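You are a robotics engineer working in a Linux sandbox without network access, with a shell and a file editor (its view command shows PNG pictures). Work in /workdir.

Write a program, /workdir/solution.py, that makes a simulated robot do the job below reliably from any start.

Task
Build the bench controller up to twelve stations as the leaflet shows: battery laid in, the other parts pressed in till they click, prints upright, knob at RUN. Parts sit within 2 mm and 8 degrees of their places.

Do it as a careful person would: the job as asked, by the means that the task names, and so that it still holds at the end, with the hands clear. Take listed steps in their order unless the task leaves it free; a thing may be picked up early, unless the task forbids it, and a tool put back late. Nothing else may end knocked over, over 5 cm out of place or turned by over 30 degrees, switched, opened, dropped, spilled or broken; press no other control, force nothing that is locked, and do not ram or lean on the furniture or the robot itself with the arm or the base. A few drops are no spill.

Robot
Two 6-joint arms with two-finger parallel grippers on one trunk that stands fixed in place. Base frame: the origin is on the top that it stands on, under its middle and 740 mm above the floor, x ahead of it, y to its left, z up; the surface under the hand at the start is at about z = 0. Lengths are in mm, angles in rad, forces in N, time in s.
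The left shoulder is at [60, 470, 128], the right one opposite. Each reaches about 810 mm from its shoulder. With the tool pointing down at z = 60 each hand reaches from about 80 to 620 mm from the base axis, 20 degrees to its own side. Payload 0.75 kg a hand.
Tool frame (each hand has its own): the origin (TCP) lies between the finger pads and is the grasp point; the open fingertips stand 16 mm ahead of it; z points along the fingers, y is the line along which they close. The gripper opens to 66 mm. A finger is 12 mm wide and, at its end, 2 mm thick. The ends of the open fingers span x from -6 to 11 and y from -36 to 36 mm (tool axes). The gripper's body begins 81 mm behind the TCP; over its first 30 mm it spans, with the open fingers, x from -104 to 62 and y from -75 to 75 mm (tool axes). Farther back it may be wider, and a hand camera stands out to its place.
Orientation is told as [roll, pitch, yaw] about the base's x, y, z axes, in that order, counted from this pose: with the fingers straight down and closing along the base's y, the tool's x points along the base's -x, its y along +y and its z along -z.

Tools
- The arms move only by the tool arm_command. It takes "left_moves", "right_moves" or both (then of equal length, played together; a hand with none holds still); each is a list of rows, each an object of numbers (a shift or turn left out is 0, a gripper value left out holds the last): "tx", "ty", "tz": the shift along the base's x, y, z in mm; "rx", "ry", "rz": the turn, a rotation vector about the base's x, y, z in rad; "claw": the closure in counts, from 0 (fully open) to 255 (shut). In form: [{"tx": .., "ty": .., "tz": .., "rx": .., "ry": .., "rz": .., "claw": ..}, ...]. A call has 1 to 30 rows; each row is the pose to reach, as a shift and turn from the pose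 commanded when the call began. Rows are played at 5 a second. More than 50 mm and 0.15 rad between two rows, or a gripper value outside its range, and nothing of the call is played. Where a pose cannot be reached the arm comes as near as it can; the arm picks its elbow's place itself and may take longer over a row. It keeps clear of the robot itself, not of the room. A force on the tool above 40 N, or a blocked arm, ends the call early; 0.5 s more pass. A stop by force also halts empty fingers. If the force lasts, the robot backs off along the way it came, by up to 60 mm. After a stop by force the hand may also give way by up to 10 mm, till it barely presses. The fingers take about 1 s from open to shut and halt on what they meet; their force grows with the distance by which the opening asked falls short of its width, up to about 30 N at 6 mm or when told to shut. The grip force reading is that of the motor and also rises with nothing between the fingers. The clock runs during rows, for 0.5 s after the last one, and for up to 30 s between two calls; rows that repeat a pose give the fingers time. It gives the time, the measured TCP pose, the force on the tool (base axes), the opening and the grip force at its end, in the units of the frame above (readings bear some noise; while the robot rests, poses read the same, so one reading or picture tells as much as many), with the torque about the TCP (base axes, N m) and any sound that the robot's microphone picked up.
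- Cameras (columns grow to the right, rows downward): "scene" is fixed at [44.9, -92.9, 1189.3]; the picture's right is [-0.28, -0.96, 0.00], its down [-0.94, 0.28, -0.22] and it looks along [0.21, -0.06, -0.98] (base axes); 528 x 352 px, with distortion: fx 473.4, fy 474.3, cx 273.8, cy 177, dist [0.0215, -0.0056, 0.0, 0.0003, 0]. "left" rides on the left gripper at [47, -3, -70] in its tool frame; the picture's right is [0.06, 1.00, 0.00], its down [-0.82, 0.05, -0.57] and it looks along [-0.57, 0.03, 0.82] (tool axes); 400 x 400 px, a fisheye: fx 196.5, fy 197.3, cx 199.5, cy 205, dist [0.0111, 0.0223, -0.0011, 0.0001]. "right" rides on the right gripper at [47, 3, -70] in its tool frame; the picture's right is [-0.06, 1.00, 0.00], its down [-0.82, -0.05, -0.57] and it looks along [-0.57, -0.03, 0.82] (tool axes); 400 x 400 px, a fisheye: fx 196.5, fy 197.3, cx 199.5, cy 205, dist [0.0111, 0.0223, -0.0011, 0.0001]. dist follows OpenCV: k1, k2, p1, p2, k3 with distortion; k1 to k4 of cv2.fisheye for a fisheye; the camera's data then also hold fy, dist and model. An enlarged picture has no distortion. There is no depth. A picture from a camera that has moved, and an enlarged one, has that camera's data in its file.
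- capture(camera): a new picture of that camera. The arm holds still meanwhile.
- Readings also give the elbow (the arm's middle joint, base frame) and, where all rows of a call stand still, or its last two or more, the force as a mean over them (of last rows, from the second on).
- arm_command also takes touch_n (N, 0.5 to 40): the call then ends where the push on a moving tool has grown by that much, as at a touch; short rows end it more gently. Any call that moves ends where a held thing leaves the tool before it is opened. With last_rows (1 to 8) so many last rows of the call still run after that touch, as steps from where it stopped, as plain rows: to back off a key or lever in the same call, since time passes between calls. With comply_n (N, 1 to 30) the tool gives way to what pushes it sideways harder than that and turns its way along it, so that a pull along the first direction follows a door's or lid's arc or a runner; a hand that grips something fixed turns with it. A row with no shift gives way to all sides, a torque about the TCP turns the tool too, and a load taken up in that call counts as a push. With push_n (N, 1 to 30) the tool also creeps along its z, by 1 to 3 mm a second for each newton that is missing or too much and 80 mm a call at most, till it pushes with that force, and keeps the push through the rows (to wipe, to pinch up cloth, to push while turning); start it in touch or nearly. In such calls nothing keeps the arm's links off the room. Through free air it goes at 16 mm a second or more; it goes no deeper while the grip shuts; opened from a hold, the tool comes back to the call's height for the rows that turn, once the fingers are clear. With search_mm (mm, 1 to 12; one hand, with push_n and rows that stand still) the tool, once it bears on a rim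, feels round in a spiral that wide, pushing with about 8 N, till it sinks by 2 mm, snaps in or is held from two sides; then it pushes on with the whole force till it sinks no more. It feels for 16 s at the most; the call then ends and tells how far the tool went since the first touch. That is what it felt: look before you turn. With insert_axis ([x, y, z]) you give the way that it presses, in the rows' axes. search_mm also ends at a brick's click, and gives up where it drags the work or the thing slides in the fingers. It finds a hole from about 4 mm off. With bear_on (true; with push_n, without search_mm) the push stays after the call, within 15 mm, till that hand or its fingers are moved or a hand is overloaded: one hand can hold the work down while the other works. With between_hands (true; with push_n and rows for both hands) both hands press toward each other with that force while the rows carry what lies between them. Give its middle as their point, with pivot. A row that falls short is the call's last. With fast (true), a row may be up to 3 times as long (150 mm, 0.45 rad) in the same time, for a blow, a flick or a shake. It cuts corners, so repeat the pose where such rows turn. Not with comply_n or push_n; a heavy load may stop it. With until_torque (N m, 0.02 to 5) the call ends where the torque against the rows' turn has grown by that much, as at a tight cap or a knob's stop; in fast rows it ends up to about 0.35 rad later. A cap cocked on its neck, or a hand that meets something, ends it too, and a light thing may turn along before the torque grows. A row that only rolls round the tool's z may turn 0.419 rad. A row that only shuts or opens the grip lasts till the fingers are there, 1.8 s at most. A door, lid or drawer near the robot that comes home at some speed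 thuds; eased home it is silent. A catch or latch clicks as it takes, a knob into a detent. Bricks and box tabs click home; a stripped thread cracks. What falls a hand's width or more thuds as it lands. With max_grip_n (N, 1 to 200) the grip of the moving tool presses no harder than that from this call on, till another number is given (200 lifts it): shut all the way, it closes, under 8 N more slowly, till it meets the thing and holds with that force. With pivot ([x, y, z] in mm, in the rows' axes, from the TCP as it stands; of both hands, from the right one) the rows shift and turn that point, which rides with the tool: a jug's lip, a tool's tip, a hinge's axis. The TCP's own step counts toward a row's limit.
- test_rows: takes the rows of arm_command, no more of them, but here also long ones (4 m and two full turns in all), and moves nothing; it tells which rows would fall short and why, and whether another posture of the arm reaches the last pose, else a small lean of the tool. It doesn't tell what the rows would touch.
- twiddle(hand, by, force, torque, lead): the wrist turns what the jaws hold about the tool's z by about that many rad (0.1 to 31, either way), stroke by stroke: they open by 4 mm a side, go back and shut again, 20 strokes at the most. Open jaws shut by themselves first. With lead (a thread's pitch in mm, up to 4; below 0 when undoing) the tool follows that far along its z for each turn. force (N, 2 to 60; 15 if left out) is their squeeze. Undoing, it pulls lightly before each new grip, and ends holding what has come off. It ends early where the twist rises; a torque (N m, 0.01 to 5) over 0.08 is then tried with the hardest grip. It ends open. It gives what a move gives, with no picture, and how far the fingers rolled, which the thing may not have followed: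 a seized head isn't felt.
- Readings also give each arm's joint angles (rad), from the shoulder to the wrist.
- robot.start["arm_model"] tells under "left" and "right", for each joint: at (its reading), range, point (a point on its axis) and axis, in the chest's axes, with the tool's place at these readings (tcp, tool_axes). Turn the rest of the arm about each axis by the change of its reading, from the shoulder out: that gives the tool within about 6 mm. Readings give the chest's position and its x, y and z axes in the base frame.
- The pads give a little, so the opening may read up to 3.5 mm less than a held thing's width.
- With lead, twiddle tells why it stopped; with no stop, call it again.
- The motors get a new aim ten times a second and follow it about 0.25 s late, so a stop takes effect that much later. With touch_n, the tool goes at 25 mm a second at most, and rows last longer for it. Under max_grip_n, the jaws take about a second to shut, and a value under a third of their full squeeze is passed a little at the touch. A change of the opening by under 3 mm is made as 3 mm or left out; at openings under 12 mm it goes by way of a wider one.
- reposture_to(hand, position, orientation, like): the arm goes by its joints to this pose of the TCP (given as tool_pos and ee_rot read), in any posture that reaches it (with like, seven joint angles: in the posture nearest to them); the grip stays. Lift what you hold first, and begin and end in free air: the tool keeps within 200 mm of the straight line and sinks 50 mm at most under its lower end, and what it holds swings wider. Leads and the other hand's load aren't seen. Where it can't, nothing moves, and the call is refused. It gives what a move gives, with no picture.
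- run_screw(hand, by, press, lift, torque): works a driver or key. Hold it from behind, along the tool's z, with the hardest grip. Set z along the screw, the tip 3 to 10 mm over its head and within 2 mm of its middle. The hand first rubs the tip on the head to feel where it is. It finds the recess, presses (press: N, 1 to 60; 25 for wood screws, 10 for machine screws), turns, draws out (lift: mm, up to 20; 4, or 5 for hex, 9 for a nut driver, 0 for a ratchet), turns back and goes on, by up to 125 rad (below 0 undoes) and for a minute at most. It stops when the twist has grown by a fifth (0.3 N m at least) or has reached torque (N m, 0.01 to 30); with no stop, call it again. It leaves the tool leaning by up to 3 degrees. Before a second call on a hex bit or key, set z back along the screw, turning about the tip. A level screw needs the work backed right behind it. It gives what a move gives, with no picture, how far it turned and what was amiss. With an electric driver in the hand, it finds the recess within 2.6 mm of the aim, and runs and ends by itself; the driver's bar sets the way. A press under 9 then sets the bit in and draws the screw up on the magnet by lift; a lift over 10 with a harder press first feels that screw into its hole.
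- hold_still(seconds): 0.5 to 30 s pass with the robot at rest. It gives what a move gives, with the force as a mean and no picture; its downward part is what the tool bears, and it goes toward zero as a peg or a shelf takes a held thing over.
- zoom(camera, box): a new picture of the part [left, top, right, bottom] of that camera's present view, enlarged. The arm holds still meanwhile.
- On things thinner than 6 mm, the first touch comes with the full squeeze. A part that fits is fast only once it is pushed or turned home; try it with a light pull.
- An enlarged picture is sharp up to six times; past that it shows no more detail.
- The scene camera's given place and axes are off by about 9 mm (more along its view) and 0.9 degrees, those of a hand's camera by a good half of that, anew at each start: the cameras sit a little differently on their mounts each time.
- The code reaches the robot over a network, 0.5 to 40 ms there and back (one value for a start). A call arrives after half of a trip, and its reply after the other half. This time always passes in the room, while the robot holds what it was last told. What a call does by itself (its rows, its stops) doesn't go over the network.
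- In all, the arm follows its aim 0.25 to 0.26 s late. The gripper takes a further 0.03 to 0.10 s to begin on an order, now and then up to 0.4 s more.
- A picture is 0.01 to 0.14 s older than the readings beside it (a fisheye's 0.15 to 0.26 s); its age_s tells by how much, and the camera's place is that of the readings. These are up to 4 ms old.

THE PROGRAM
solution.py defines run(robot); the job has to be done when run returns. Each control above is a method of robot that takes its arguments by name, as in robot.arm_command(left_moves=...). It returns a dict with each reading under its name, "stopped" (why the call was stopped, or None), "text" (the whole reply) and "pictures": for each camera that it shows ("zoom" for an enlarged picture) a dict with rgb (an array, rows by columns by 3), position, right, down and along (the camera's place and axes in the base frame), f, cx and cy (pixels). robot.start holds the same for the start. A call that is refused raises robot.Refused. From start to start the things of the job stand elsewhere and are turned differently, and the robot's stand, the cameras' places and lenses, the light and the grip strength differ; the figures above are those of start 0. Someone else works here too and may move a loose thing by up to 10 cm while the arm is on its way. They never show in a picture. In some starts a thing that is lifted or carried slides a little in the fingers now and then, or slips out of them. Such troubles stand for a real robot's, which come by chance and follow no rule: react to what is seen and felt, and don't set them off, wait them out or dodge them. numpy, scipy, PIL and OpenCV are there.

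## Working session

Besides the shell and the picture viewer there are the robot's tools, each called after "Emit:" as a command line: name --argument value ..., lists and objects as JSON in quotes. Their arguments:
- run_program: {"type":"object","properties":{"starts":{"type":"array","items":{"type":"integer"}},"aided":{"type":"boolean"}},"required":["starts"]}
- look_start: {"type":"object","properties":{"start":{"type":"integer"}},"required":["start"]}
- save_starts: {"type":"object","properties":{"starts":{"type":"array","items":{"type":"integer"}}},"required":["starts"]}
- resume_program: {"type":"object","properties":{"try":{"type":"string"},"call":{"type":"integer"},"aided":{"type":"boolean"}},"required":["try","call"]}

Start 0 reads:
clock: 0.0
left_tool_pos: [300.3, 470.6, 324.6]
left_ee_rot: [-0.002, 0.012, 0.0]
left_contact_force: [0.3, 0.3, -0.9]
left_ft_torque: [0.02, 0.01, -0.01]
left_grip_width: 65.9
left_gripper_force: 0.1
left_joint angles: [-0.002, -0.333, 0.0, 1.588, 0.002, 1.901, -0.003]
left_elbow: [17.9, 470.1, 431.1]
right_tool_pos: [305.8, -380.1, 336.1]
right_ee_rot: [-0.005, 0.011, 0.005]
right_contact_force: [0.4, 0.2, 0.7]
right_ft_torque: [0.01, 0.01, 0.0]
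right_grip_width: 65.9
right_gripper_force: 0.0
right_joint angles: [0.351, -0.255, 0.0, 1.477, 0.0, 1.932, 0.346]
right_elbow: [43.1, -476.0, 432.9]
chest position: [0.1, -0.1, 128.0]
chest axes: [[1.0, 0.0004, 0.0], [-0.0004, 1.0, 0.0], [0.0, 0.0, 1.0]]
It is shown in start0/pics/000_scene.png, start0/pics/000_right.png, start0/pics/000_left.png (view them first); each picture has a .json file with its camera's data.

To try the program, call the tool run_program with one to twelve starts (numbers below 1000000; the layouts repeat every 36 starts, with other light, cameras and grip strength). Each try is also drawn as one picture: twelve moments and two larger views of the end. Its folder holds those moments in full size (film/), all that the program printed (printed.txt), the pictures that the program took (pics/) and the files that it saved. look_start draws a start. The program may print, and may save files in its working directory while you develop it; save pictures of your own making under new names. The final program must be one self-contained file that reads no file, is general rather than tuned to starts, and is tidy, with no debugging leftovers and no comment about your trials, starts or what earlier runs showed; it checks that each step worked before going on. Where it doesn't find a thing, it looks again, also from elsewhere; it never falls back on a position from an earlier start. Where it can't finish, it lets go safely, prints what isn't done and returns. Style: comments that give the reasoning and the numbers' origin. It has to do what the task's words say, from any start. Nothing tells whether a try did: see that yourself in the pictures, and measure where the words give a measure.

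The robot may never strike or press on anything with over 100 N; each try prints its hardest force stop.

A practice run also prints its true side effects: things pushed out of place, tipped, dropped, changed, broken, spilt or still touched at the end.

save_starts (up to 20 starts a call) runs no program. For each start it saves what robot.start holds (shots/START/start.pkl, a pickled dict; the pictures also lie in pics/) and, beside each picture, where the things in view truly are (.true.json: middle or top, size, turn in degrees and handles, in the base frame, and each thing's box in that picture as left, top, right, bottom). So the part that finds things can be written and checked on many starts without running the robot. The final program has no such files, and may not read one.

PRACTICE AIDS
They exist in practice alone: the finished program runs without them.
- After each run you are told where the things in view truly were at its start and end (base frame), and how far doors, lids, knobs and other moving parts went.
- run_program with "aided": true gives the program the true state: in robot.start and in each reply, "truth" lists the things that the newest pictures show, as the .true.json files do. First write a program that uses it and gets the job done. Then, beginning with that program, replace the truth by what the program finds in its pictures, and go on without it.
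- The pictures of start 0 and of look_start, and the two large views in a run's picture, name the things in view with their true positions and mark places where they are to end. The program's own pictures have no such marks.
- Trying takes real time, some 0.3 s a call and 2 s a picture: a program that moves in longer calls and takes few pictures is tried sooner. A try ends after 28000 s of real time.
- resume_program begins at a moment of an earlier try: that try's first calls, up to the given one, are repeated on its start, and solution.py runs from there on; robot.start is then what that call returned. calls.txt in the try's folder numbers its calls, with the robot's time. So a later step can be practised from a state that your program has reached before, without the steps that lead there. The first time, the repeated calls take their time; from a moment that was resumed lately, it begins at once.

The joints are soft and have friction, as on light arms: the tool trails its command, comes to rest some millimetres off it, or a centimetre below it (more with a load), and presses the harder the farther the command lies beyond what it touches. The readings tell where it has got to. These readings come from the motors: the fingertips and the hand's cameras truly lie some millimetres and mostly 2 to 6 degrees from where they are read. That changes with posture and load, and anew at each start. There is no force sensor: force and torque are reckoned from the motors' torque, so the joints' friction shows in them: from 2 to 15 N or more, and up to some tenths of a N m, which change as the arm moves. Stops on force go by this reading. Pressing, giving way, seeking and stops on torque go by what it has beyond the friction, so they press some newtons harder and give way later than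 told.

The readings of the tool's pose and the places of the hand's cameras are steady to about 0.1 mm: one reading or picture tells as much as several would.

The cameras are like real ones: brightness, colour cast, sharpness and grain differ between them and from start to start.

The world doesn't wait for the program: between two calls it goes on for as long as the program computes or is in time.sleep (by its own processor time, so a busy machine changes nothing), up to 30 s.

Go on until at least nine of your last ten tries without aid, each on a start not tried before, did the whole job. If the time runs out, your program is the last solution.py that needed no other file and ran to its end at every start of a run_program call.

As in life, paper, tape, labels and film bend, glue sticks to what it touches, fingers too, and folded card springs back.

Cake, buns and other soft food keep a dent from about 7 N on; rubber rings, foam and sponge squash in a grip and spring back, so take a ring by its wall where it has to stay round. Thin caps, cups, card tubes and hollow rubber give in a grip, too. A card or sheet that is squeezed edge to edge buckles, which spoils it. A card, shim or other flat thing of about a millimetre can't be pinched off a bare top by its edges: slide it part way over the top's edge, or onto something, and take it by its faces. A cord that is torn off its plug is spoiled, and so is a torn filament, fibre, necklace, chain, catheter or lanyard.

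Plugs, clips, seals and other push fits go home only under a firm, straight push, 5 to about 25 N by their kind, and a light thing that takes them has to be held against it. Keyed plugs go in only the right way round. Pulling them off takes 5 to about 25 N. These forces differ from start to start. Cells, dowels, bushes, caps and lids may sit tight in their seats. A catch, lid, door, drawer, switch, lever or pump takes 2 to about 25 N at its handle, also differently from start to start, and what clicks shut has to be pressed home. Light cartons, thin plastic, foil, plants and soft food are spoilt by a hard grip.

```bash
cd /workdir; ls -laR . | head -50; for f in start0/pics/*.json; do echo $f; cat $f; echo; done; nproc; free -g; python3 -V; pip list 2>/dev/null
```

```text
.:
total 16
drwxr-xr-x  4 agent agent 4096 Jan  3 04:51 .
drwxr-xr-x 22 root  root  4096 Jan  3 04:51 ..
drwxr-xr-x  2 agent agent 4096 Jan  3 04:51 pics
drwxr-xr-x  3 agent agent 4096 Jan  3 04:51 start0

./pics:
total 8
drwxr-xr-x 2 agent agent 4096 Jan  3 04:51 .
drwxr-xr-x 4 agent agent 4096 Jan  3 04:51 ..

./start0:
total 12
drwxr-xr-x 3 agent agent 4096 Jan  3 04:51 .
drwxr-xr-x 4 agent agent 4096 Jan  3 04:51 ..
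drwxr-xr-x 2 agent agent 4096 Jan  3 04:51 pics

./start0/pics:
total 732
drwxr-xr-x 2 agent agent   4096 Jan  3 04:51 .
drwxr-xr-x 3 agent agent   4096 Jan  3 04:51 ..
-rw-r--r-- 1 agent agent    271 Jan  1  1970 000_left.json
-rw-r--r-- 1 agent agent 228167 Jan  1  1970 000_left.png
-rw-r--r-- 1 agent agent    272 Jan  1  1970 000_right.json
-rw-r--r-- 1 agent agent 239901 Jan  1  1970 000_right.png
-rw-r--r-- 1 agent agent    270 Jan  1  1970 000_scene.json
-rw-r--r-- 1 agent agent 255952 Jan  1  1970 000_scene.png
start0/pics/000_left.json
{"position": [252.8, 467.6, 395.5], "right": [-0.0599, 0.9982, -0.0002], "down": [0.8235, 0.0495, 0.5652], "along": [0.5641, 0.0336, -0.825], "f": 196.5, "cx": 199.5, "cy": 205.0, "fy": 197.3, "dist": [0.0111, 0.0223, -0.0011, 0.0001], "model": "fisheye", "age_s": 0.191}
start0/pics/000_right.json
{"position": [258.0, -376.8, 406.9], "right": [0.0547, 0.9985, -0.0051], "down": [0.823, -0.0422, 0.5665], "along": [0.5655, -0.0353, -0.824], "f": 196.5, "cx": 199.5, "cy": 205.0, "fy": 197.3, "dist": [0.0111, 0.0223, -0.0011, 0.0001], "model": "fisheye", "age_s": 0.179}
start0/pics/000_scene.json
{"position": [44.9, -92.9, 1189.3], "right": [-0.2822, -0.9593, 0.0], "down": [-0.9359, 0.2753, -0.2199], "along": [0.211, -0.0621, -0.9755], "f": 473.4, "cx": 273.8, "cy": 177.0, "fy": 474.3, "dist": [0.0215, -0.0056, 0.0, 0.0003, 0], "model": "radial", "age_s": 0.028}
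2
               total        used        free      shared  buff/cache   available
Mem:               3           0           3           0           0           3
Swap:              0           0           0
Python 3.13.15
```

View /workdir/start0/pics/000_scene.png

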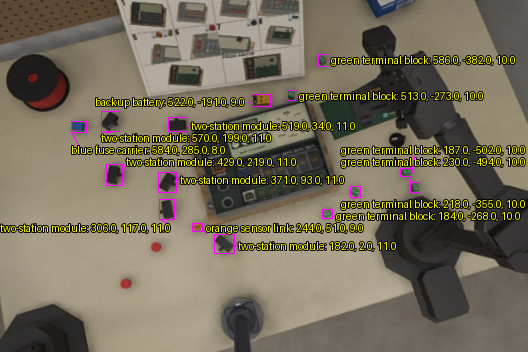

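View /workdir/start0/pics/000_right.png

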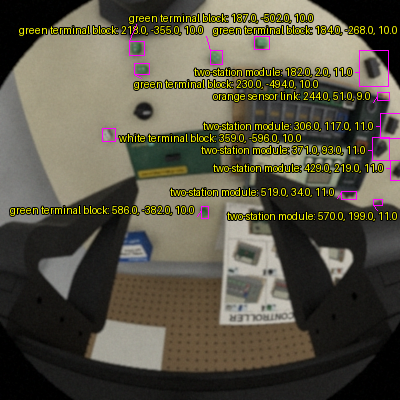

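View /workdir/start0/pics/000_left.png

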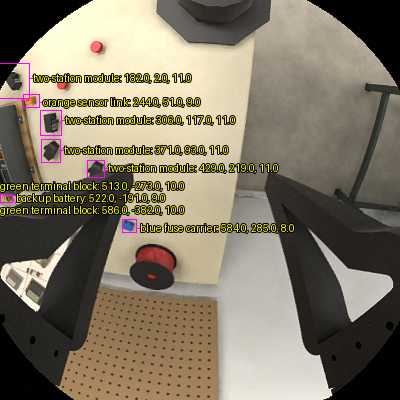

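Emit:
save_starts --starts '[0,1,2,3,4,5,6,7,8,9,10,11,12,13,14,15,16,17]'

```text
shots/0: start.pkl, pics/000_scene.true.json, pics/000_right.true.json, pics/000_left.true.json
shots/1: start.pkl, pics/000_scene.true.json, pics/000_right.true.json, pics/000_left.true.json
shots/2: start.pkl, pics/000_scene.true.json, pics/000_right.true.json, pics/000_left.true.json
shots/3: start.pkl, pics/000_scene.true.json, pics/000_right.true.json, pics/000_left.true.json
shots/4: start.pkl, pics/000_scene.true.json, pics/000_right.true.json, pics/000_left.true.json
shots/5: start.pkl, pics/000_scene.true.json, pics/000_right.true.json, pics/000_left.true.json
shots/6: start.pkl, pics/000_scene.true.json, pics/000_right.true.json, pics/000_left.true.json
shots/7: start.pkl, pics/000_scene.true.json, pics/000_right.true.json, pics/000_left.true.json
shots/8: start.pkl, pics/000_scene.true.json, pics/000_right.true.json, pics/000_left.true.json
shots/9: start.pkl, pics/000_scene.true.json, pics/000_right.true.json, pics/000_left.true.json
shots/10: start.pkl, pics/000_scene.true.json, pics/000_right.true.json, pics/000_left.true.json
shots/11: start.pkl, pics/000_scene.true.json, pics/000_right.true.json, pics/000_left.true.json
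shots/12: start.pkl, pics/000_scene.true.json, pics/000_right.true.json, pics/000_left.true.json
shots/13: start.pkl, pics/000_scene.true.json, pics/000_right.true.json, pics/000_left.true.json
shots/14: start.pkl, pics/000_scene.true.json, pics/000_right.true.json, pics/000_left.true.json
shots/15: start.pkl, pics/000_scene.true.json, pics/000_right.true.json, pics/000_left.true.json
shots/16: start.pkl, pics/000_scene.true.json, pics/000_right.true.json, pics/000_left.true.json
shots/17: start.pkl, pics/000_scene.true.json, pics/000_right.true.json, pics/000_left.true.json
```

Emit:
look_start --start 1

```text
clock: 0.0
left_tool_pos: [285.3, 209.0, 312.6]
left_ee_rot: [0.01, 0.011, -0.002]
left_contact_force: [-0.3, -0.6, -0.2]
left_ft_torque: [0.0, -0.04, -0.01]
left_grip_width: 65.9
left_gripper_force: 0.1
left_joint angles: [0.857, 0.002, 0.0, 1.285, 0.002, 1.871, 0.855]
left_elbow: [99.0, 425.2, 427.9]
right_tool_pos: [336.2, -106.7, 246.4]
right_ee_rot: [-0.012, 0.011, 0.007]
right_contact_force: [0.2, -0.7, -0.5]
right_ft_torque: [0.02, -0.04, -0.06]
right_grip_width: 65.9
right_gripper_force: 0.1
right_joint angles: [0.92, 0.377, 0.0, 0.99, 0.002, 1.792, 0.913]
right_elbow: [159.8, -338.0, 384.8]
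chest position: [0.1, 0.1, 127.9]
chest axes: [[1.0, 0.0004, 0.0], [-0.0004, 1.0, 0.0], [0.0, 0.0, 1.0]]
pictures: runs/002_start1/pics/000_scene.png, runs/002_start1/pics/000_right.png, runs/002_start1/pics/000_left.png
```

```bash
cd /workdir; ls -R shots/0 runs; cat shots/0/pics/000_scene.true.json; echo; python3 -c "
import pickle
d=pickle.load(open('shots/0/start.pkl','rb'))
for k,v in d.items():
    if k=='pictures':
        for c,p in v.items(): print(c,{a:(b if a!='rgb' else b.shape) for a,b in p.items()})
    else: print(k,':',v)
"; python3 -c "
import cv2,numpy,scipy,PIL;print(cv2.__version__,numpy.__version__,scipy.__version__,PIL.__version__)"; python3 -c "import torch"; python3 -c "import sklearn"; python3 -c "import matplotlib"; which gcc g++ cc
```

```text
runs:
002_start1

runs/002_start1:
pics

runs/002_start1/pics:
000_left.json
000_left.png
000_right.json
000_right.png
000_scene.json
000_scene.png

shots/0:
pics
start.pkl

shots/0/pics:
000_left.json
000_left.png
000_left.true.json
000_right.json
000_right.png
000_right.true.json
000_scene.json
000_scene.png
000_scene.true.json
{"time_s": 0.0, "things": [{"name": "backup battery", "centre": [522.0, -191.0, 9.0], "size": [26.0, 48.0, 17.0], "yaw": -12.0, "tilt": 0, "foot_top_z": [0.0, 17.0], "box": [251, 94, 270, 106]}, {"name": "two-station module", "centre": [182.0, 2.0, 11.0], "size": [22.0, 44.0, 32.0], "yaw": 135.0, "tilt": 90, "foot_top_z": [0.0, 23.0], "box": [214, 234, 234, 253]}, {"name": "two-station module", "centre": [306.0, 117.0, 11.0], "size": [22.0, 44.0, 32.0], "yaw": 97.0, "tilt": 90, "foot_top_z": [0.0, 23.0], "box": [159, 199, 174, 219]}, {"name": "two-station module", "centre": [570.0, 199.0, 11.0], "size": [22.0, 44.0, 32.0], "yaw": -128.0, "tilt": 90, "foot_top_z": [0.0, 23.0],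 "box": [101, 111, 119, 131]}, {"name": "two-station module", "centre": [371.0, 93.0, 11.0], "size": [22.0, 44.0, 32.0], "yaw": -124.0, "tilt": 90, "foot_top_z": [0.0, 23.0], "box": [158, 172, 176, 192]}, {"name": "two-station module", "centre": [429.0, 219.0, 11.0], "size": [22.0, 44.0, 32.0], "yaw": -104.0, "tilt": 90, "foot_top_z": [0.0, 23.0], "box": [106, 164, 122, 185]}, {"name": "two-station module", "centre": [519.0, 34.0, 11.0], "size": [22.0, 44.0, 32.0], "yaw": -1.0, "tilt": 90, "foot_top_z": [0.0, 23.0], "box": [168, 117, 187, 131]}, {"name": "green terminal block", "centre": [230.0, -494.0, 10.0], "size": [20.0, 16.0, 19.0], "yaw": 84.0, "tilt": 0, "foot_top_z": [0.0, 19.0], "box": [400, 168, 411, 176]}, {"name": "green terminal block", "centre": [184.0, -268.0, 10.0], "size": [20.0, 16.0, 19.0], "yaw": 93.0, "tilt": 0, "foot_top_z": [0.0, 19.0], "box": [322, 209, 332, 218]}, {"name": "green terminal block", "centre": [513.0, -273.0, 10.0], "size": [20.0, 16.0, 19.0], "yaw": 52.0, "tilt": 0, "foot_top_z": [0.0, 19.0], "box": [287, 90, 295, 100]}, {"name": "green terminal block", "centre": [586.0, -382.0, 10.0], "size": [20.0, 16.0, 19.0], "yaw": 22.0, "tilt": 0, "foot_top_z": [0.0, 19.0], "box": [318, 54, 327, 66]}, {"name": "green terminal block", "centre": [218.0, -355.0, 10.0], "size": [20.0, 16.0, 19.0], "yaw": -134.0, "tilt": 0, "foot_top_z": [0.0, 19.0], "box": [350, 186, 360, 197]}, {"name": "green terminal block", "centre": [187.0, -502.0, 10.0], "size": [20.0, 16.0, 19.0], "yaw": -5.0, "tilt": 0, "foot_top_z": [0.0, 19.0], "box": [410, 182, 419, 192]}, {"name": "white terminal block", "centre": [359.0, -596.0, 10.0], "size": [20.0, 16.0, 19.0], "yaw": -158.0, "tilt": 0, "foot_top_z": [0.0, 19.0]}, {"name": "blue fuse carrier", "centre": [584.0, 285.0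, 8.0], "size": [16.0, 30.0, 21.0], "yaw": -52.0, "tilt": 90, "foot_top_z": [0.0, 16.0], "box": [71, 121, 86, 132]}, {"name": "orange sensor link", "centre": [244.0, 51.0, 9.0], "size": [22.0, 16.0, 18.0], "yaw": -88.0, "tilt": 0, "foot_top_z": [0.0, 18.0], "box": [192, 223, 202, 231]}]}
stopped : None
text : clock: 0.0
left_tool_pos: [300.3, 470.6, 324.6]
left_ee_rot: [-0.002, 0.012, 0.0]
left_contact_force: [0.3, 0.3, -0.9]
left_ft_torque: [0.02, 0.01, -0.01]
left_grip_width: 65.9
left_gripper_force: 0.1
left_joint angles: [-0.002, -0.333, 0.0, 1.588, 0.002, 1.901, -0.003]
left_elbow: [17.9, 470.1, 431.1]
right_tool_pos: [305.8, -380.1, 336.1]
right_ee_rot: [-0.005, 0.011, 0.005]
right_contact_force: [0.4, 0.2, 0.7]
right_ft_torque: [0.01, 0.01, 0.0]
right_grip_width: 65.9
right_gripper_force: 0.0
right_joint angles: [0.351, -0.255, 0.0, 1.477, 0.0, 1.932, 0.346]
right_elbow: [43.1, -476.0, 432.9]
chest position: [0.1, -0.1, 128.0]
chest axes: [[1.0, 0.0004, 0.0], [-0.0004, 1.0, 0.0], [0.0, 0.0, 1.0]]
clock : 0.0
left_tool_pos : [300.3, 470.6, 324.6]
left_ee_rot : [-0.002, 0.012, 0.0]
left_contact_force : [0.3, 0.3, -0.9]
left_ft_torque : [0.02, 0.01, -0.01]
left_grip_width : 65.9
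left_gripper_force : 0.1
left_joint angles : [-0.002, -0.333, 0.0, 1.588, 0.002, 1.901, -0.003]
left_elbow : [17.9, 470.1, 431.1]
right_tool_pos : [305.8, -380.1, 336.1]
right_ee_rot : [-0.005, 0.011, 0.005]
right_contact_force : [0.4, 0.2, 0.7]
right_ft_torque : [0.01, 0.01, 0.0]
right_grip_width : 65.9
right_gripper_force : 0.0
right_joint angles : [0.351, -0.255, 0.0, 1.477, 0.0, 1.932, 0.346]
right_elbow : [43.1, -476.0, 432.9]
chest position : [0.1, -0.1, 128.0]
chest axes : [[1.0, 0.0004, 0.0], [-0.0004, 1.0, 0.0], [0.0, 0.0, 1.0]]
scene {'position': array([  44.9,  -92.9, 1189.3]), 'right': array([-0.2822, -0.9593,  0.    ]), 'down': array([-0.9359,  0.2753, -0.2199]), 'along': array([ 0.211 , -0.0621, -0.9755]), 'f': 473.4, 'cx': 273.8, 'cy': 177.0, 'fy': 474.3, 'dist': array([ 0.0215, -0.0056,  0.    ,  0.0003,  0.    ]), 'model': 'radial', 'age_s': 0.028, 'rgb': (352, 528, 3)}
right {'position': array([ 258. , -376.8,  406.9]), 'right': array([ 0.0547,  0.9985, -0.0051]), 'down': array([ 0.823 , -0.0422,  0.5665]), 'along': array([ 0.5655, -0.0353, -0.824 ]), 'f': 196.5, 'cx': 199.5, 'cy': 205.0, 'fy': 197.3, 'dist': array([ 0.0111,  0.0223, -0.0011,  0.0001]), 'model': 'fisheye', 'age_s': 0.179, 'rgb': (400, 400, 3)}
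left {'position': array([252.8, 467.6, 395.5]), 'right': array([-5.990e-02,  9.982e-01, -2.000e-04]), 'down': array([0.8235, 0.0495, 0.5652]), 'along': array([ 0.5641,  0.0336, -0.825 ]), 'f': 196.5, 'cx': 199.5, 'cy': 205.0, 'fy': 197.3, 'dist': array([ 0.0111,  0.0223, -0.0011,  0.0001]), 'model': 'fisheye', 'age_s': 0.191, 'rgb': (400, 400, 3)}
arm_model : {'left': {'at': [-0.00262, -0.33336, 0.0, 1.58808, 0.00122, 1.90031, -0.00349], 'range': [[-3.05433, 3.05433], [-1.81514, 1.22173], [0.0, 0.0], [0.03491, 3.10669], [-3.05433, 3.05433], [-1.8326, 2.19911], [-3.05433, 3.05433]], 'point': [[60.0, 470.0, -48.0], [60.0, 470.0, 0.0], [60.0, 470.0, 0.0], [18.1, 469.9, 303.0], [208.2, 470.4, 365.2], [303.2, 470.6, 396.3], [301.8, 470.5, 291.5]], 'axis': [[0.0, 0.0, -1.0], [-0.0026, 1.0, 0.0], [0.0, 0.0, 0.0], [-0.0026, 1.0, 0.0], [-0.9504, -0.0024, -0.3109], [-0.0022, 1.0, -0.0011], [0.0134, 0.0012, 0.9999]], 'slides': [False, False, False, False, False, False, False], 'tcp': [300.6, 470.4, 196.5], 'tool_axes': [[-0.9999, 0.0005, 0.0126], [0.0005, 1.0, -0.0012], [-0.0126, -0.0012, -0.9999]]}, 'right': {'at': [0.35011, -0.25429, 0.0, 1.47655, -0.00035, 1.93243, 0.3447], 'range': [[-3.05433, 3.05433], [-1.81514, 1.22173], [0.0, 0.0], [0.03491, 3.10669], [-3.05433, 3.05433], [-1.8326, 2.19911], [-3.05433, 3.05433]], 'point': [[60.0, -470.0, -48.0], [60.0, -470.0, 0.0], [60.0, -470.0, 0.0], [43.3, -476.1, 305.4], [219.8, -411.6, 373.7], [308.1, -379.4, 407.8], [306.8, -379.9, 303.1]], 'axis': [[0.0, 0.0, 1.0], [-0.343, 0.9393, 0.0], [0.0, 0.0, 0.0], [-0.343, 0.9393, 0.0], [0.8828, 0.3224, 0.3416], [-0.3429, 0.9394, -0.0003], [-0.0121, -0.0047, -0.9999]], 'slides': [False, False, False, False, False, False, False], 'tcp': [305.8, -380.3, 208.1], 'tool_axes': [[-0.9999, -0.0044,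 0.0113], [-0.0045, 1.0, -0.0046], [-0.0113, -0.0047, -0.9999]]}}
4.12.0 2.3.5 1.16.1 12.3.0Traceback (most recent call last):
  File "<string>", line 1, in <module>
    import torch
ModuleNotFoundError: No module named 'torch'
Traceback (most recent call last):
  File "<string>", line 1, in <module>
    import sklearn
ModuleNotFoundError: No module named 'sklearn'
Traceback (most recent call last):
  File "<string>", line 1, in <module>
    import matplotlib
ModuleNotFoundError: No module named 'matplotlib'
which: no gcc in (/usr/local/sbin:/usr/local/bin:/usr/sbin:/usr/bin:/sbin:/bin)
which: no g++ in (/usr/local/sbin:/usr/local/bin:/usr/sbin:/usr/bin:/sbin:/bin)
which: no cc in (/usr/local/sbin:/usr/local/bin:/usr/sbin:/usr/bin:/sbin:/bin)
```

View /workdir/runs/002_start1/pics/000_scene.png

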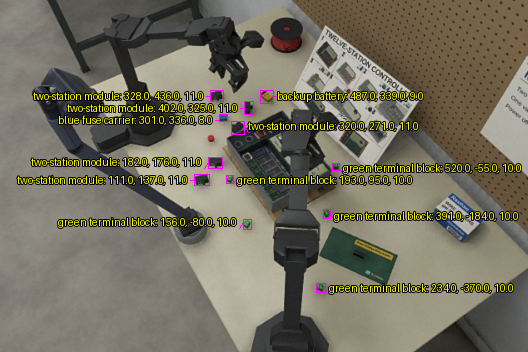

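```bash
cd /workdir; mkdir -p tools tmp; cat > tools/mont.py <<'E'
import sys,cv2,numpy as np
def mont(ims,cols,scale=1.0):
    h=max(i.shape[0] for i in ims);w=max(i.shape[1] for i in ims)
    rows=(len(ims)+cols-1)//cols
    o=np.zeros((rows*h,cols*w,3),np.uint8)
    for k,i in enumerate(ims):
        if i.ndim==2:i=np.dstack([i]*3)
        o[(k//cols)*h:(k//cols)*h+i.shape[0],(k%cols)*w:(k%cols)*w+i.shape[1]]=i
    if scale!=1:o=cv2.resize(o,None,fx=scale,fy=scale,interpolation=cv2.INTER_AREA if scale<1 else cv2.INTER_CUBIC)
    return o
if __name__=='__main__':
    out,cols,scale=sys.argv[1],int(sys.argv[2]),float(sys.argv[3])
    cv2.imwrite(out,mont([cv2.imread(f) for f in sys.argv[4:]],cols,scale))
E
python3 tools/mont.py tmp/m.png 3 1 shots/{0,1,2,3,4,5,6,7,8,9,10,11}/pics/000_scene.png; for i in $(seq 0 17); do python3 -c "
import json;d=json.load(open('shots/$i/pics/000_scene.json'));print($i,d['position'],d['along'],d['f'],d['dist'])"; done
cat > solution.py <<'E'
import numpy as np, pickle
def run(robot):
    print(robot.start.get('truth'))
    print([a for a in dir(robot)])
    for box in ([110,0,320,100],[110,0,215,55],[210,0,315,55],[130,40,230,100],[215,35,315,95],[180,90,350,230],[200,130,280,215],[260,120,340,205],[190,100,320,160]):
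        r=robot.zoom(camera='scene',box=box)
        print(r['text'], {k:(v if k!='rgb' else v.shape) for k,v in r['pictures']['zoom'].items()})
E
```

```text
0 [44.9, -92.9, 1189.3] [0.211, -0.0621, -0.9755] 473.4 [0.0215, -0.0056, 0.0, 0.0003, 0]
1 [-110.3, -680.1, 1330.8] [0.2758, 0.4566, -0.8458] 463.9 [0.0215, -0.0056, 0.0, 0.0003, 0]
2 [-111.5, -509.9, 949.1] [0.3495, 0.4917, -0.7976] 447.9 [0.0215, -0.0056, 0.0, 0.0003, 0]
3 [-293.4, -530.4, 797.5] [0.5116, 0.5328, -0.6741] 391.6 [0.0215, -0.0056, 0.0, 0.0003, 0]
4 [-55.1, 441.4, 1074.3] [0.3234, -0.4382, -0.8387] 475.7 [0.0215, -0.0056, 0.0, 0.0003, 0]
5 [-121.2, -432.2, 974.7] [0.4211, 0.4233, -0.8022] 416.7 [0.0215, -0.0056, 0.0, 0.0003, 0]
6 [-190.4, -713.0, 823.0] [0.4622, 0.5956, -0.657] 465.7 [0.0215, -0.0056, 0.0, 0.0003, 0]
7 [-357.2, -537.6, 753.6] [0.5094, 0.608, -0.609] 392.2 [0.0215, -0.0056, 0.0, 0.0003, 0]
8 [-122.8, 686.4, 894.4] [0.2813, -0.6403, -0.7148] 404.7 [0.0215, -0.0056, 0.0, 0.0003, 0]
9 [-63.3, -506.2, 999.6] [0.3176, 0.3961, -0.8615] 364.2 [0.0215, -0.0056, 0.0, 0.0003, 0]
10 [-135.1, 796.3, 850.7] [0.3336, -0.6725, -0.6607] 409.3 [0.0215, -0.0056, 0.0, 0.0003, 0]
11 [-94.1, -626.1, 1012.7] [0.4091, 0.381, -0.8291] 380.9 [0.0215, -0.0056, 0.0, 0.0003, 0]
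12 [-199.6, 806.9, 1188.2] [0.35, -0.479, -0.805] 482.7 [0.0215, -0.0056, 0.0, 0.0003, 0]
13 [-206.0, -757.8, 777.5] [0.4555, 0.6385, -0.6204] 431.0 [0.0215, -0.0056, 0.0, 0.0003, 0]
14 [-213.8, -430.2, 939.5] [0.4589, 0.414, -0.7861] 429.0 [0.0215, -0.0056, 0.0, 0.0003, 0]
15 [-36.0, 578.1, 1023.8] [0.3004, -0.4666, -0.8319] 403.6 [0.0215, -0.0056, 0.0, 0.0003, 0]
16 [-279.9, -939.8, 1206.7] [0.366, 0.4722, -0.8019] 482.7 [0.0215, -0.0056, 0.0, 0.0003, 0]
17 [-293.5, -504.5, 965.9] [0.5408, 0.4082, -0.7354] 463.3 [0.0215, -0.0056, 0.0, 0.0003, 0]
```

View /workdir/tmp/m.png

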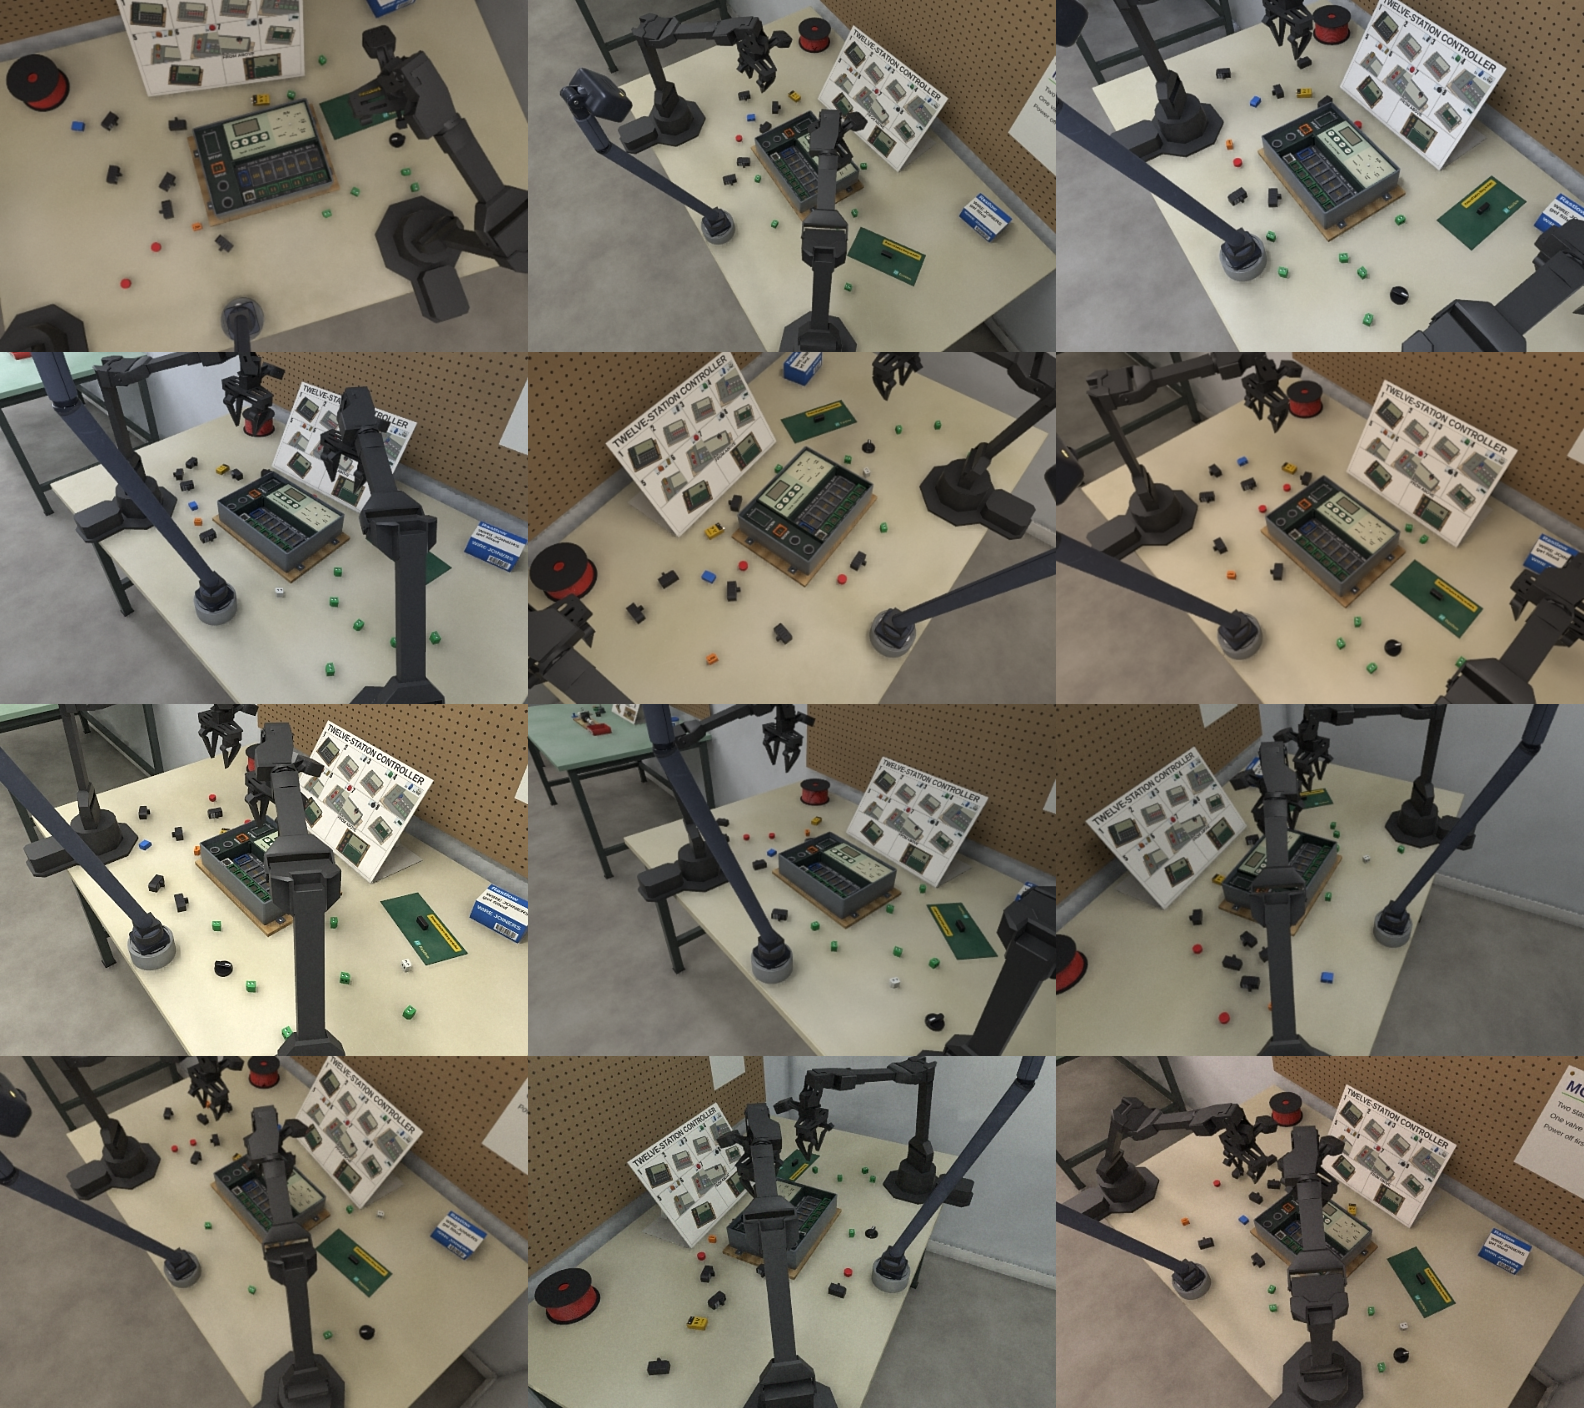

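Emit:
run_program --starts '[0]' --aided true

```text
start 0: the program ran to its end; ended at 0 s after 9 calls; force stops 0; side effects: none; picture: runs/003_start0/film.png
truly, at the start (base frame, mm): backup battery middle [522.0, -191.0, 9.0], turned -12.0 degrees; two-station module middle [182.0, 2.0, 11.0], turned 135.0 degrees; two-station module middle [306.0, 117.0, 11.0], turned 97.0 degrees; two-station module middle [570.0, 199.0, 11.0], turned -128.0 degrees; two-station module middle [371.0, 93.0, 11.0], turned -124.0 degrees; two-station module middle [429.0, 219.0, 11.0], turned -104.0 degrees; two-station module middle [519.0, 34.0, 11.0], turned -1.0 degrees; green terminal block middle [230.0, -494.0, 10.0], turned 84.0 degrees; green terminal block middle [184.0, -268.0, 10.0], turned 93.0 degrees; green terminal block middle [513.0, -273.0, 10.0], turned 52.0 degrees; green terminal block middle [586.0, -382.0, 10.0], turned 22.0 degrees; green terminal block middle [218.0, -355.0, 10.0], turned -134.0 degrees; green terminal block middle [187.0, -502.0, 10.0], turned -5.0 degrees; white terminal block middle [359.0, -596.0, 10.0], turned -158.0 degrees; blue fuse carrier middle [584.0, 285.0, 8.0], turned -52.0 degrees; orange sensor link middle [244.0, 51.0, 9.0], turned -88.0 degrees
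truly, at the end (base frame, mm): backup battery middle [522.0, -191.0, 9.0], turned -12.0 degrees; two-station module middle [182.0, 2.0, 11.0], turned 135.0 degrees; two-station module middle [306.0, 117.0, 11.0], turned 97.0 degrees; two-station module middle [570.0, 199.0, 11.0], turned -128.0 degrees; two-station module middle [371.0, 93.0, 11.0], turned -124.0 degrees; two-station module middle [429.0, 219.0, 11.0], turned -104.0 degrees; two-station module middle [519.0, 34.0, 11.0], turned -1.0 degrees; green terminal block middle [230.0, -494.0, 10.0], turned 84.0 degrees; green terminal block middle [184.0, -268.0, 10.0], turned 93.0 degrees; green terminal block middle [513.0, -273.0, 10.0], turned 52.0 degrees; green terminal block middle [586.0, -382.0, 10.0], turned 22.0 degrees; green terminal block middle [218.0, -355.0, 10.0], turned -134.0 degrees; green terminal block middle [187.0, -502.0, 10.0], turned -5.0 degrees; white terminal block middle [359.0, -596.0, 10.0], turned -158.0 degrees; blue fuse carrier middle [584.0, 285.0, 8.0], turned -52.0 degrees; orange sensor link middle [244.0, 51.0, 9.0], turned -88.0 degrees
f': 1192.8, 'cx': 411.5, 'cy': 460.3, 'age_s': 0.015, 'rgb': (354, 528, 3)}
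5.05 times; it has an f, cx and cy of its own {'position': array([  44.9,  -92.9, 1189.3]), 'right': array([-0.2822, -0.9593,  0.    ]), 'down': array([-0.9359,  0.2753, -0.2199]), 'along': array([ 0.211 , -0.0621, -0.9755]), 'f': 2388.5, 'cx': 823.8, 'cy': 921.8, 'age_s': 0.035, 'rgb': (354, 528, 3)}
5.04 times; it has an f, cx and cy of its own {'position': array([  44.9,  -92.9, 1189.3]), 'right': array([-0.2822, -0.9593,  0.    ]), 'down': array([-0.9359,  0.2753, -0.2199]), 'along': array([ 0.211 , -0.0621, -0.9755]), 'f': 2384.7, 'cx': 320.8, 'cy': 920.4, 'age_s': 0.045, 'rgb': (354, 528, 3)}
5.29 times; it has an f, cx and cy of its own {'position': array([  44.9,  -92.9, 1189.3]), 'right': array([-0.2822, -0.9593,  0.    ]), 'down': array([-0.9359,  0.2753, -0.2199]), 'along': array([ 0.211 , -0.0621, -0.9755]), 'f': 2505.8, 'cx': 759.6, 'cy': 741.0, 'age_s': 0.021, 'rgb': (354, 528, 3)}
5.28 times; it has an f, cx and cy of its own {'position': array([  44.9,  -92.9, 1189.3]), 'right': array([-0.2822, -0.9593,  0.    ]), 'down': array([-0.9359,  0.2753, -0.2199]), 'along': array([ 0.211 , -0.0621, -0.9755]), 'f': 2501.6, 'cx': 310.2, 'cy': 766.9, 'age_s': 0.041, 'rgb': (354, 528, 3)}
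2.54 times; it has an f, cx and cy of its own {'position': array([  44.9,  -92.9, 1189.3]), 'right': array([-0.2822, -0.9593,  0.    ]), 'down': array([-0.9359,  0.2753, -0.2199]), 'along': array([ 0.211 , -0.0621, -0.9755]), 'f': 1200.1, 'cx': 286.2, 'cy': 220.0, 'age_s': 0.038, 'rgb': (354, 528, 3)}
4.17 times; it has an f, cx and cy of its own {'position': array([  44.9,  -92.9, 1189.3]), 'right': array([-0.2822, -0.9593,  0.    ]), 'down': array([-0.9359,  0.2753, -0.2199]), 'along': array([ 0.211 , -0.0621, -0.9755]), 'f': 1975.1, 'cx': 404.8, 'cy': 195.6, 'age_s': 0.025, 'rgb': (354, 528, 3)}
4.18 times; it has an f, cx and cy of its own {'position': array([  44.9,  -92.9, 1189.3]), 'right': array([-0.2822, -0.9593,  0.    ]), 'down': array([-0.9359,  0.2753, -0.2199]), 'along': array([ 0.211 , -0.0621, -0.9755]), 'f': 1977.0, 'cx': 154.4, 'cy': 237.5, 'age_s': 0.045, 'rgb': (354, 528, 3)}
4.06 times; it has an f, cx and cy of its own {'position': array([  44.9,  -92.9, 1189.3]), 'right': array([-0.2822, -0.9593,  0.    ]), 'down': array([-0.9359,  0.2753, -0.2199]), 'along': array([ 0.211 , -0.0621, -0.9755]), 'f': 1924.2, 'cx': 340.2, 'cy': 367.6, 'age_s': 0.022, 'rgb': (354, 528, 3)}
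```

```bash
cd /workdir; ls -R runs/003_start0; head -c 5000 runs/003_start0/printed.txt | cut -c1-3500 | tail -n +2 | head -2;  python3 tools/mont.py tmp/m.png 3 1 $(ls runs/003_start0/pics/*zoom*.png)
```

```text
runs/003_start0:
calls.txt
film
film.png
pics
printed.txt
solution.py

runs/003_start0/film:
00_0s.png
01_0s.png
02_0s.png
03_0s.png
04_0s.png
05_0s.png
06_0s.png
07_0s.png
08_0s.png
09_0s.png
10_0s.png
11_0s.png

runs/003_start0/pics:
000_left.json
000_left.png
000_right.json
000_right.png
000_scene.json
000_scene.png
001_zoom.json
001_zoom.png
002_zoom.json
002_zoom.png
003_zoom.json
003_zoom.png
004_zoom.json
004_zoom.png
005_zoom.json
005_zoom.png
006_zoom.json
006_zoom.png
007_zoom.json
007_zoom.png
008_zoom.json
008_zoom.png
009_zoom.json
009_zoom.png
['Refused', '__class__', '__copy__', '__deepcopy__', '__delattr__', '__dict__', '__dir__', '__doc__', '__eq__', '__firstlineno__', '__format__', '__ge__', '__getattr__', '__getattribute__', '__getstate__', '__gt__', '__hash__', '__init__', '__init_subclass__', '__le__', '__lt__', '__module__', '__ne__', '__new__', '__reduce__', '__reduce_ex__', '__repr__', '__setattr__', '__sizeof__', '__static_attributes__', '__str__', '__subclasshook__', '__weakref__', '_answer', '_n', 'start']
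2.52 times; it has an f, cx and cy of its own {'position': array([  44.9,  -92.9, 1189.3]), 'right': array([-0.2822, -0.9593,  0.    ]), 'down': array([-0.9359,  0.2753, -0.2199]), 'along': array([ 0.211 , -0.0621, -0.9755]), 'f': 1192.8, 'cx': 411.5, 'cy': 460.3, 'age_s': 0.015, 'rgb': (354, 528, 3)}
```

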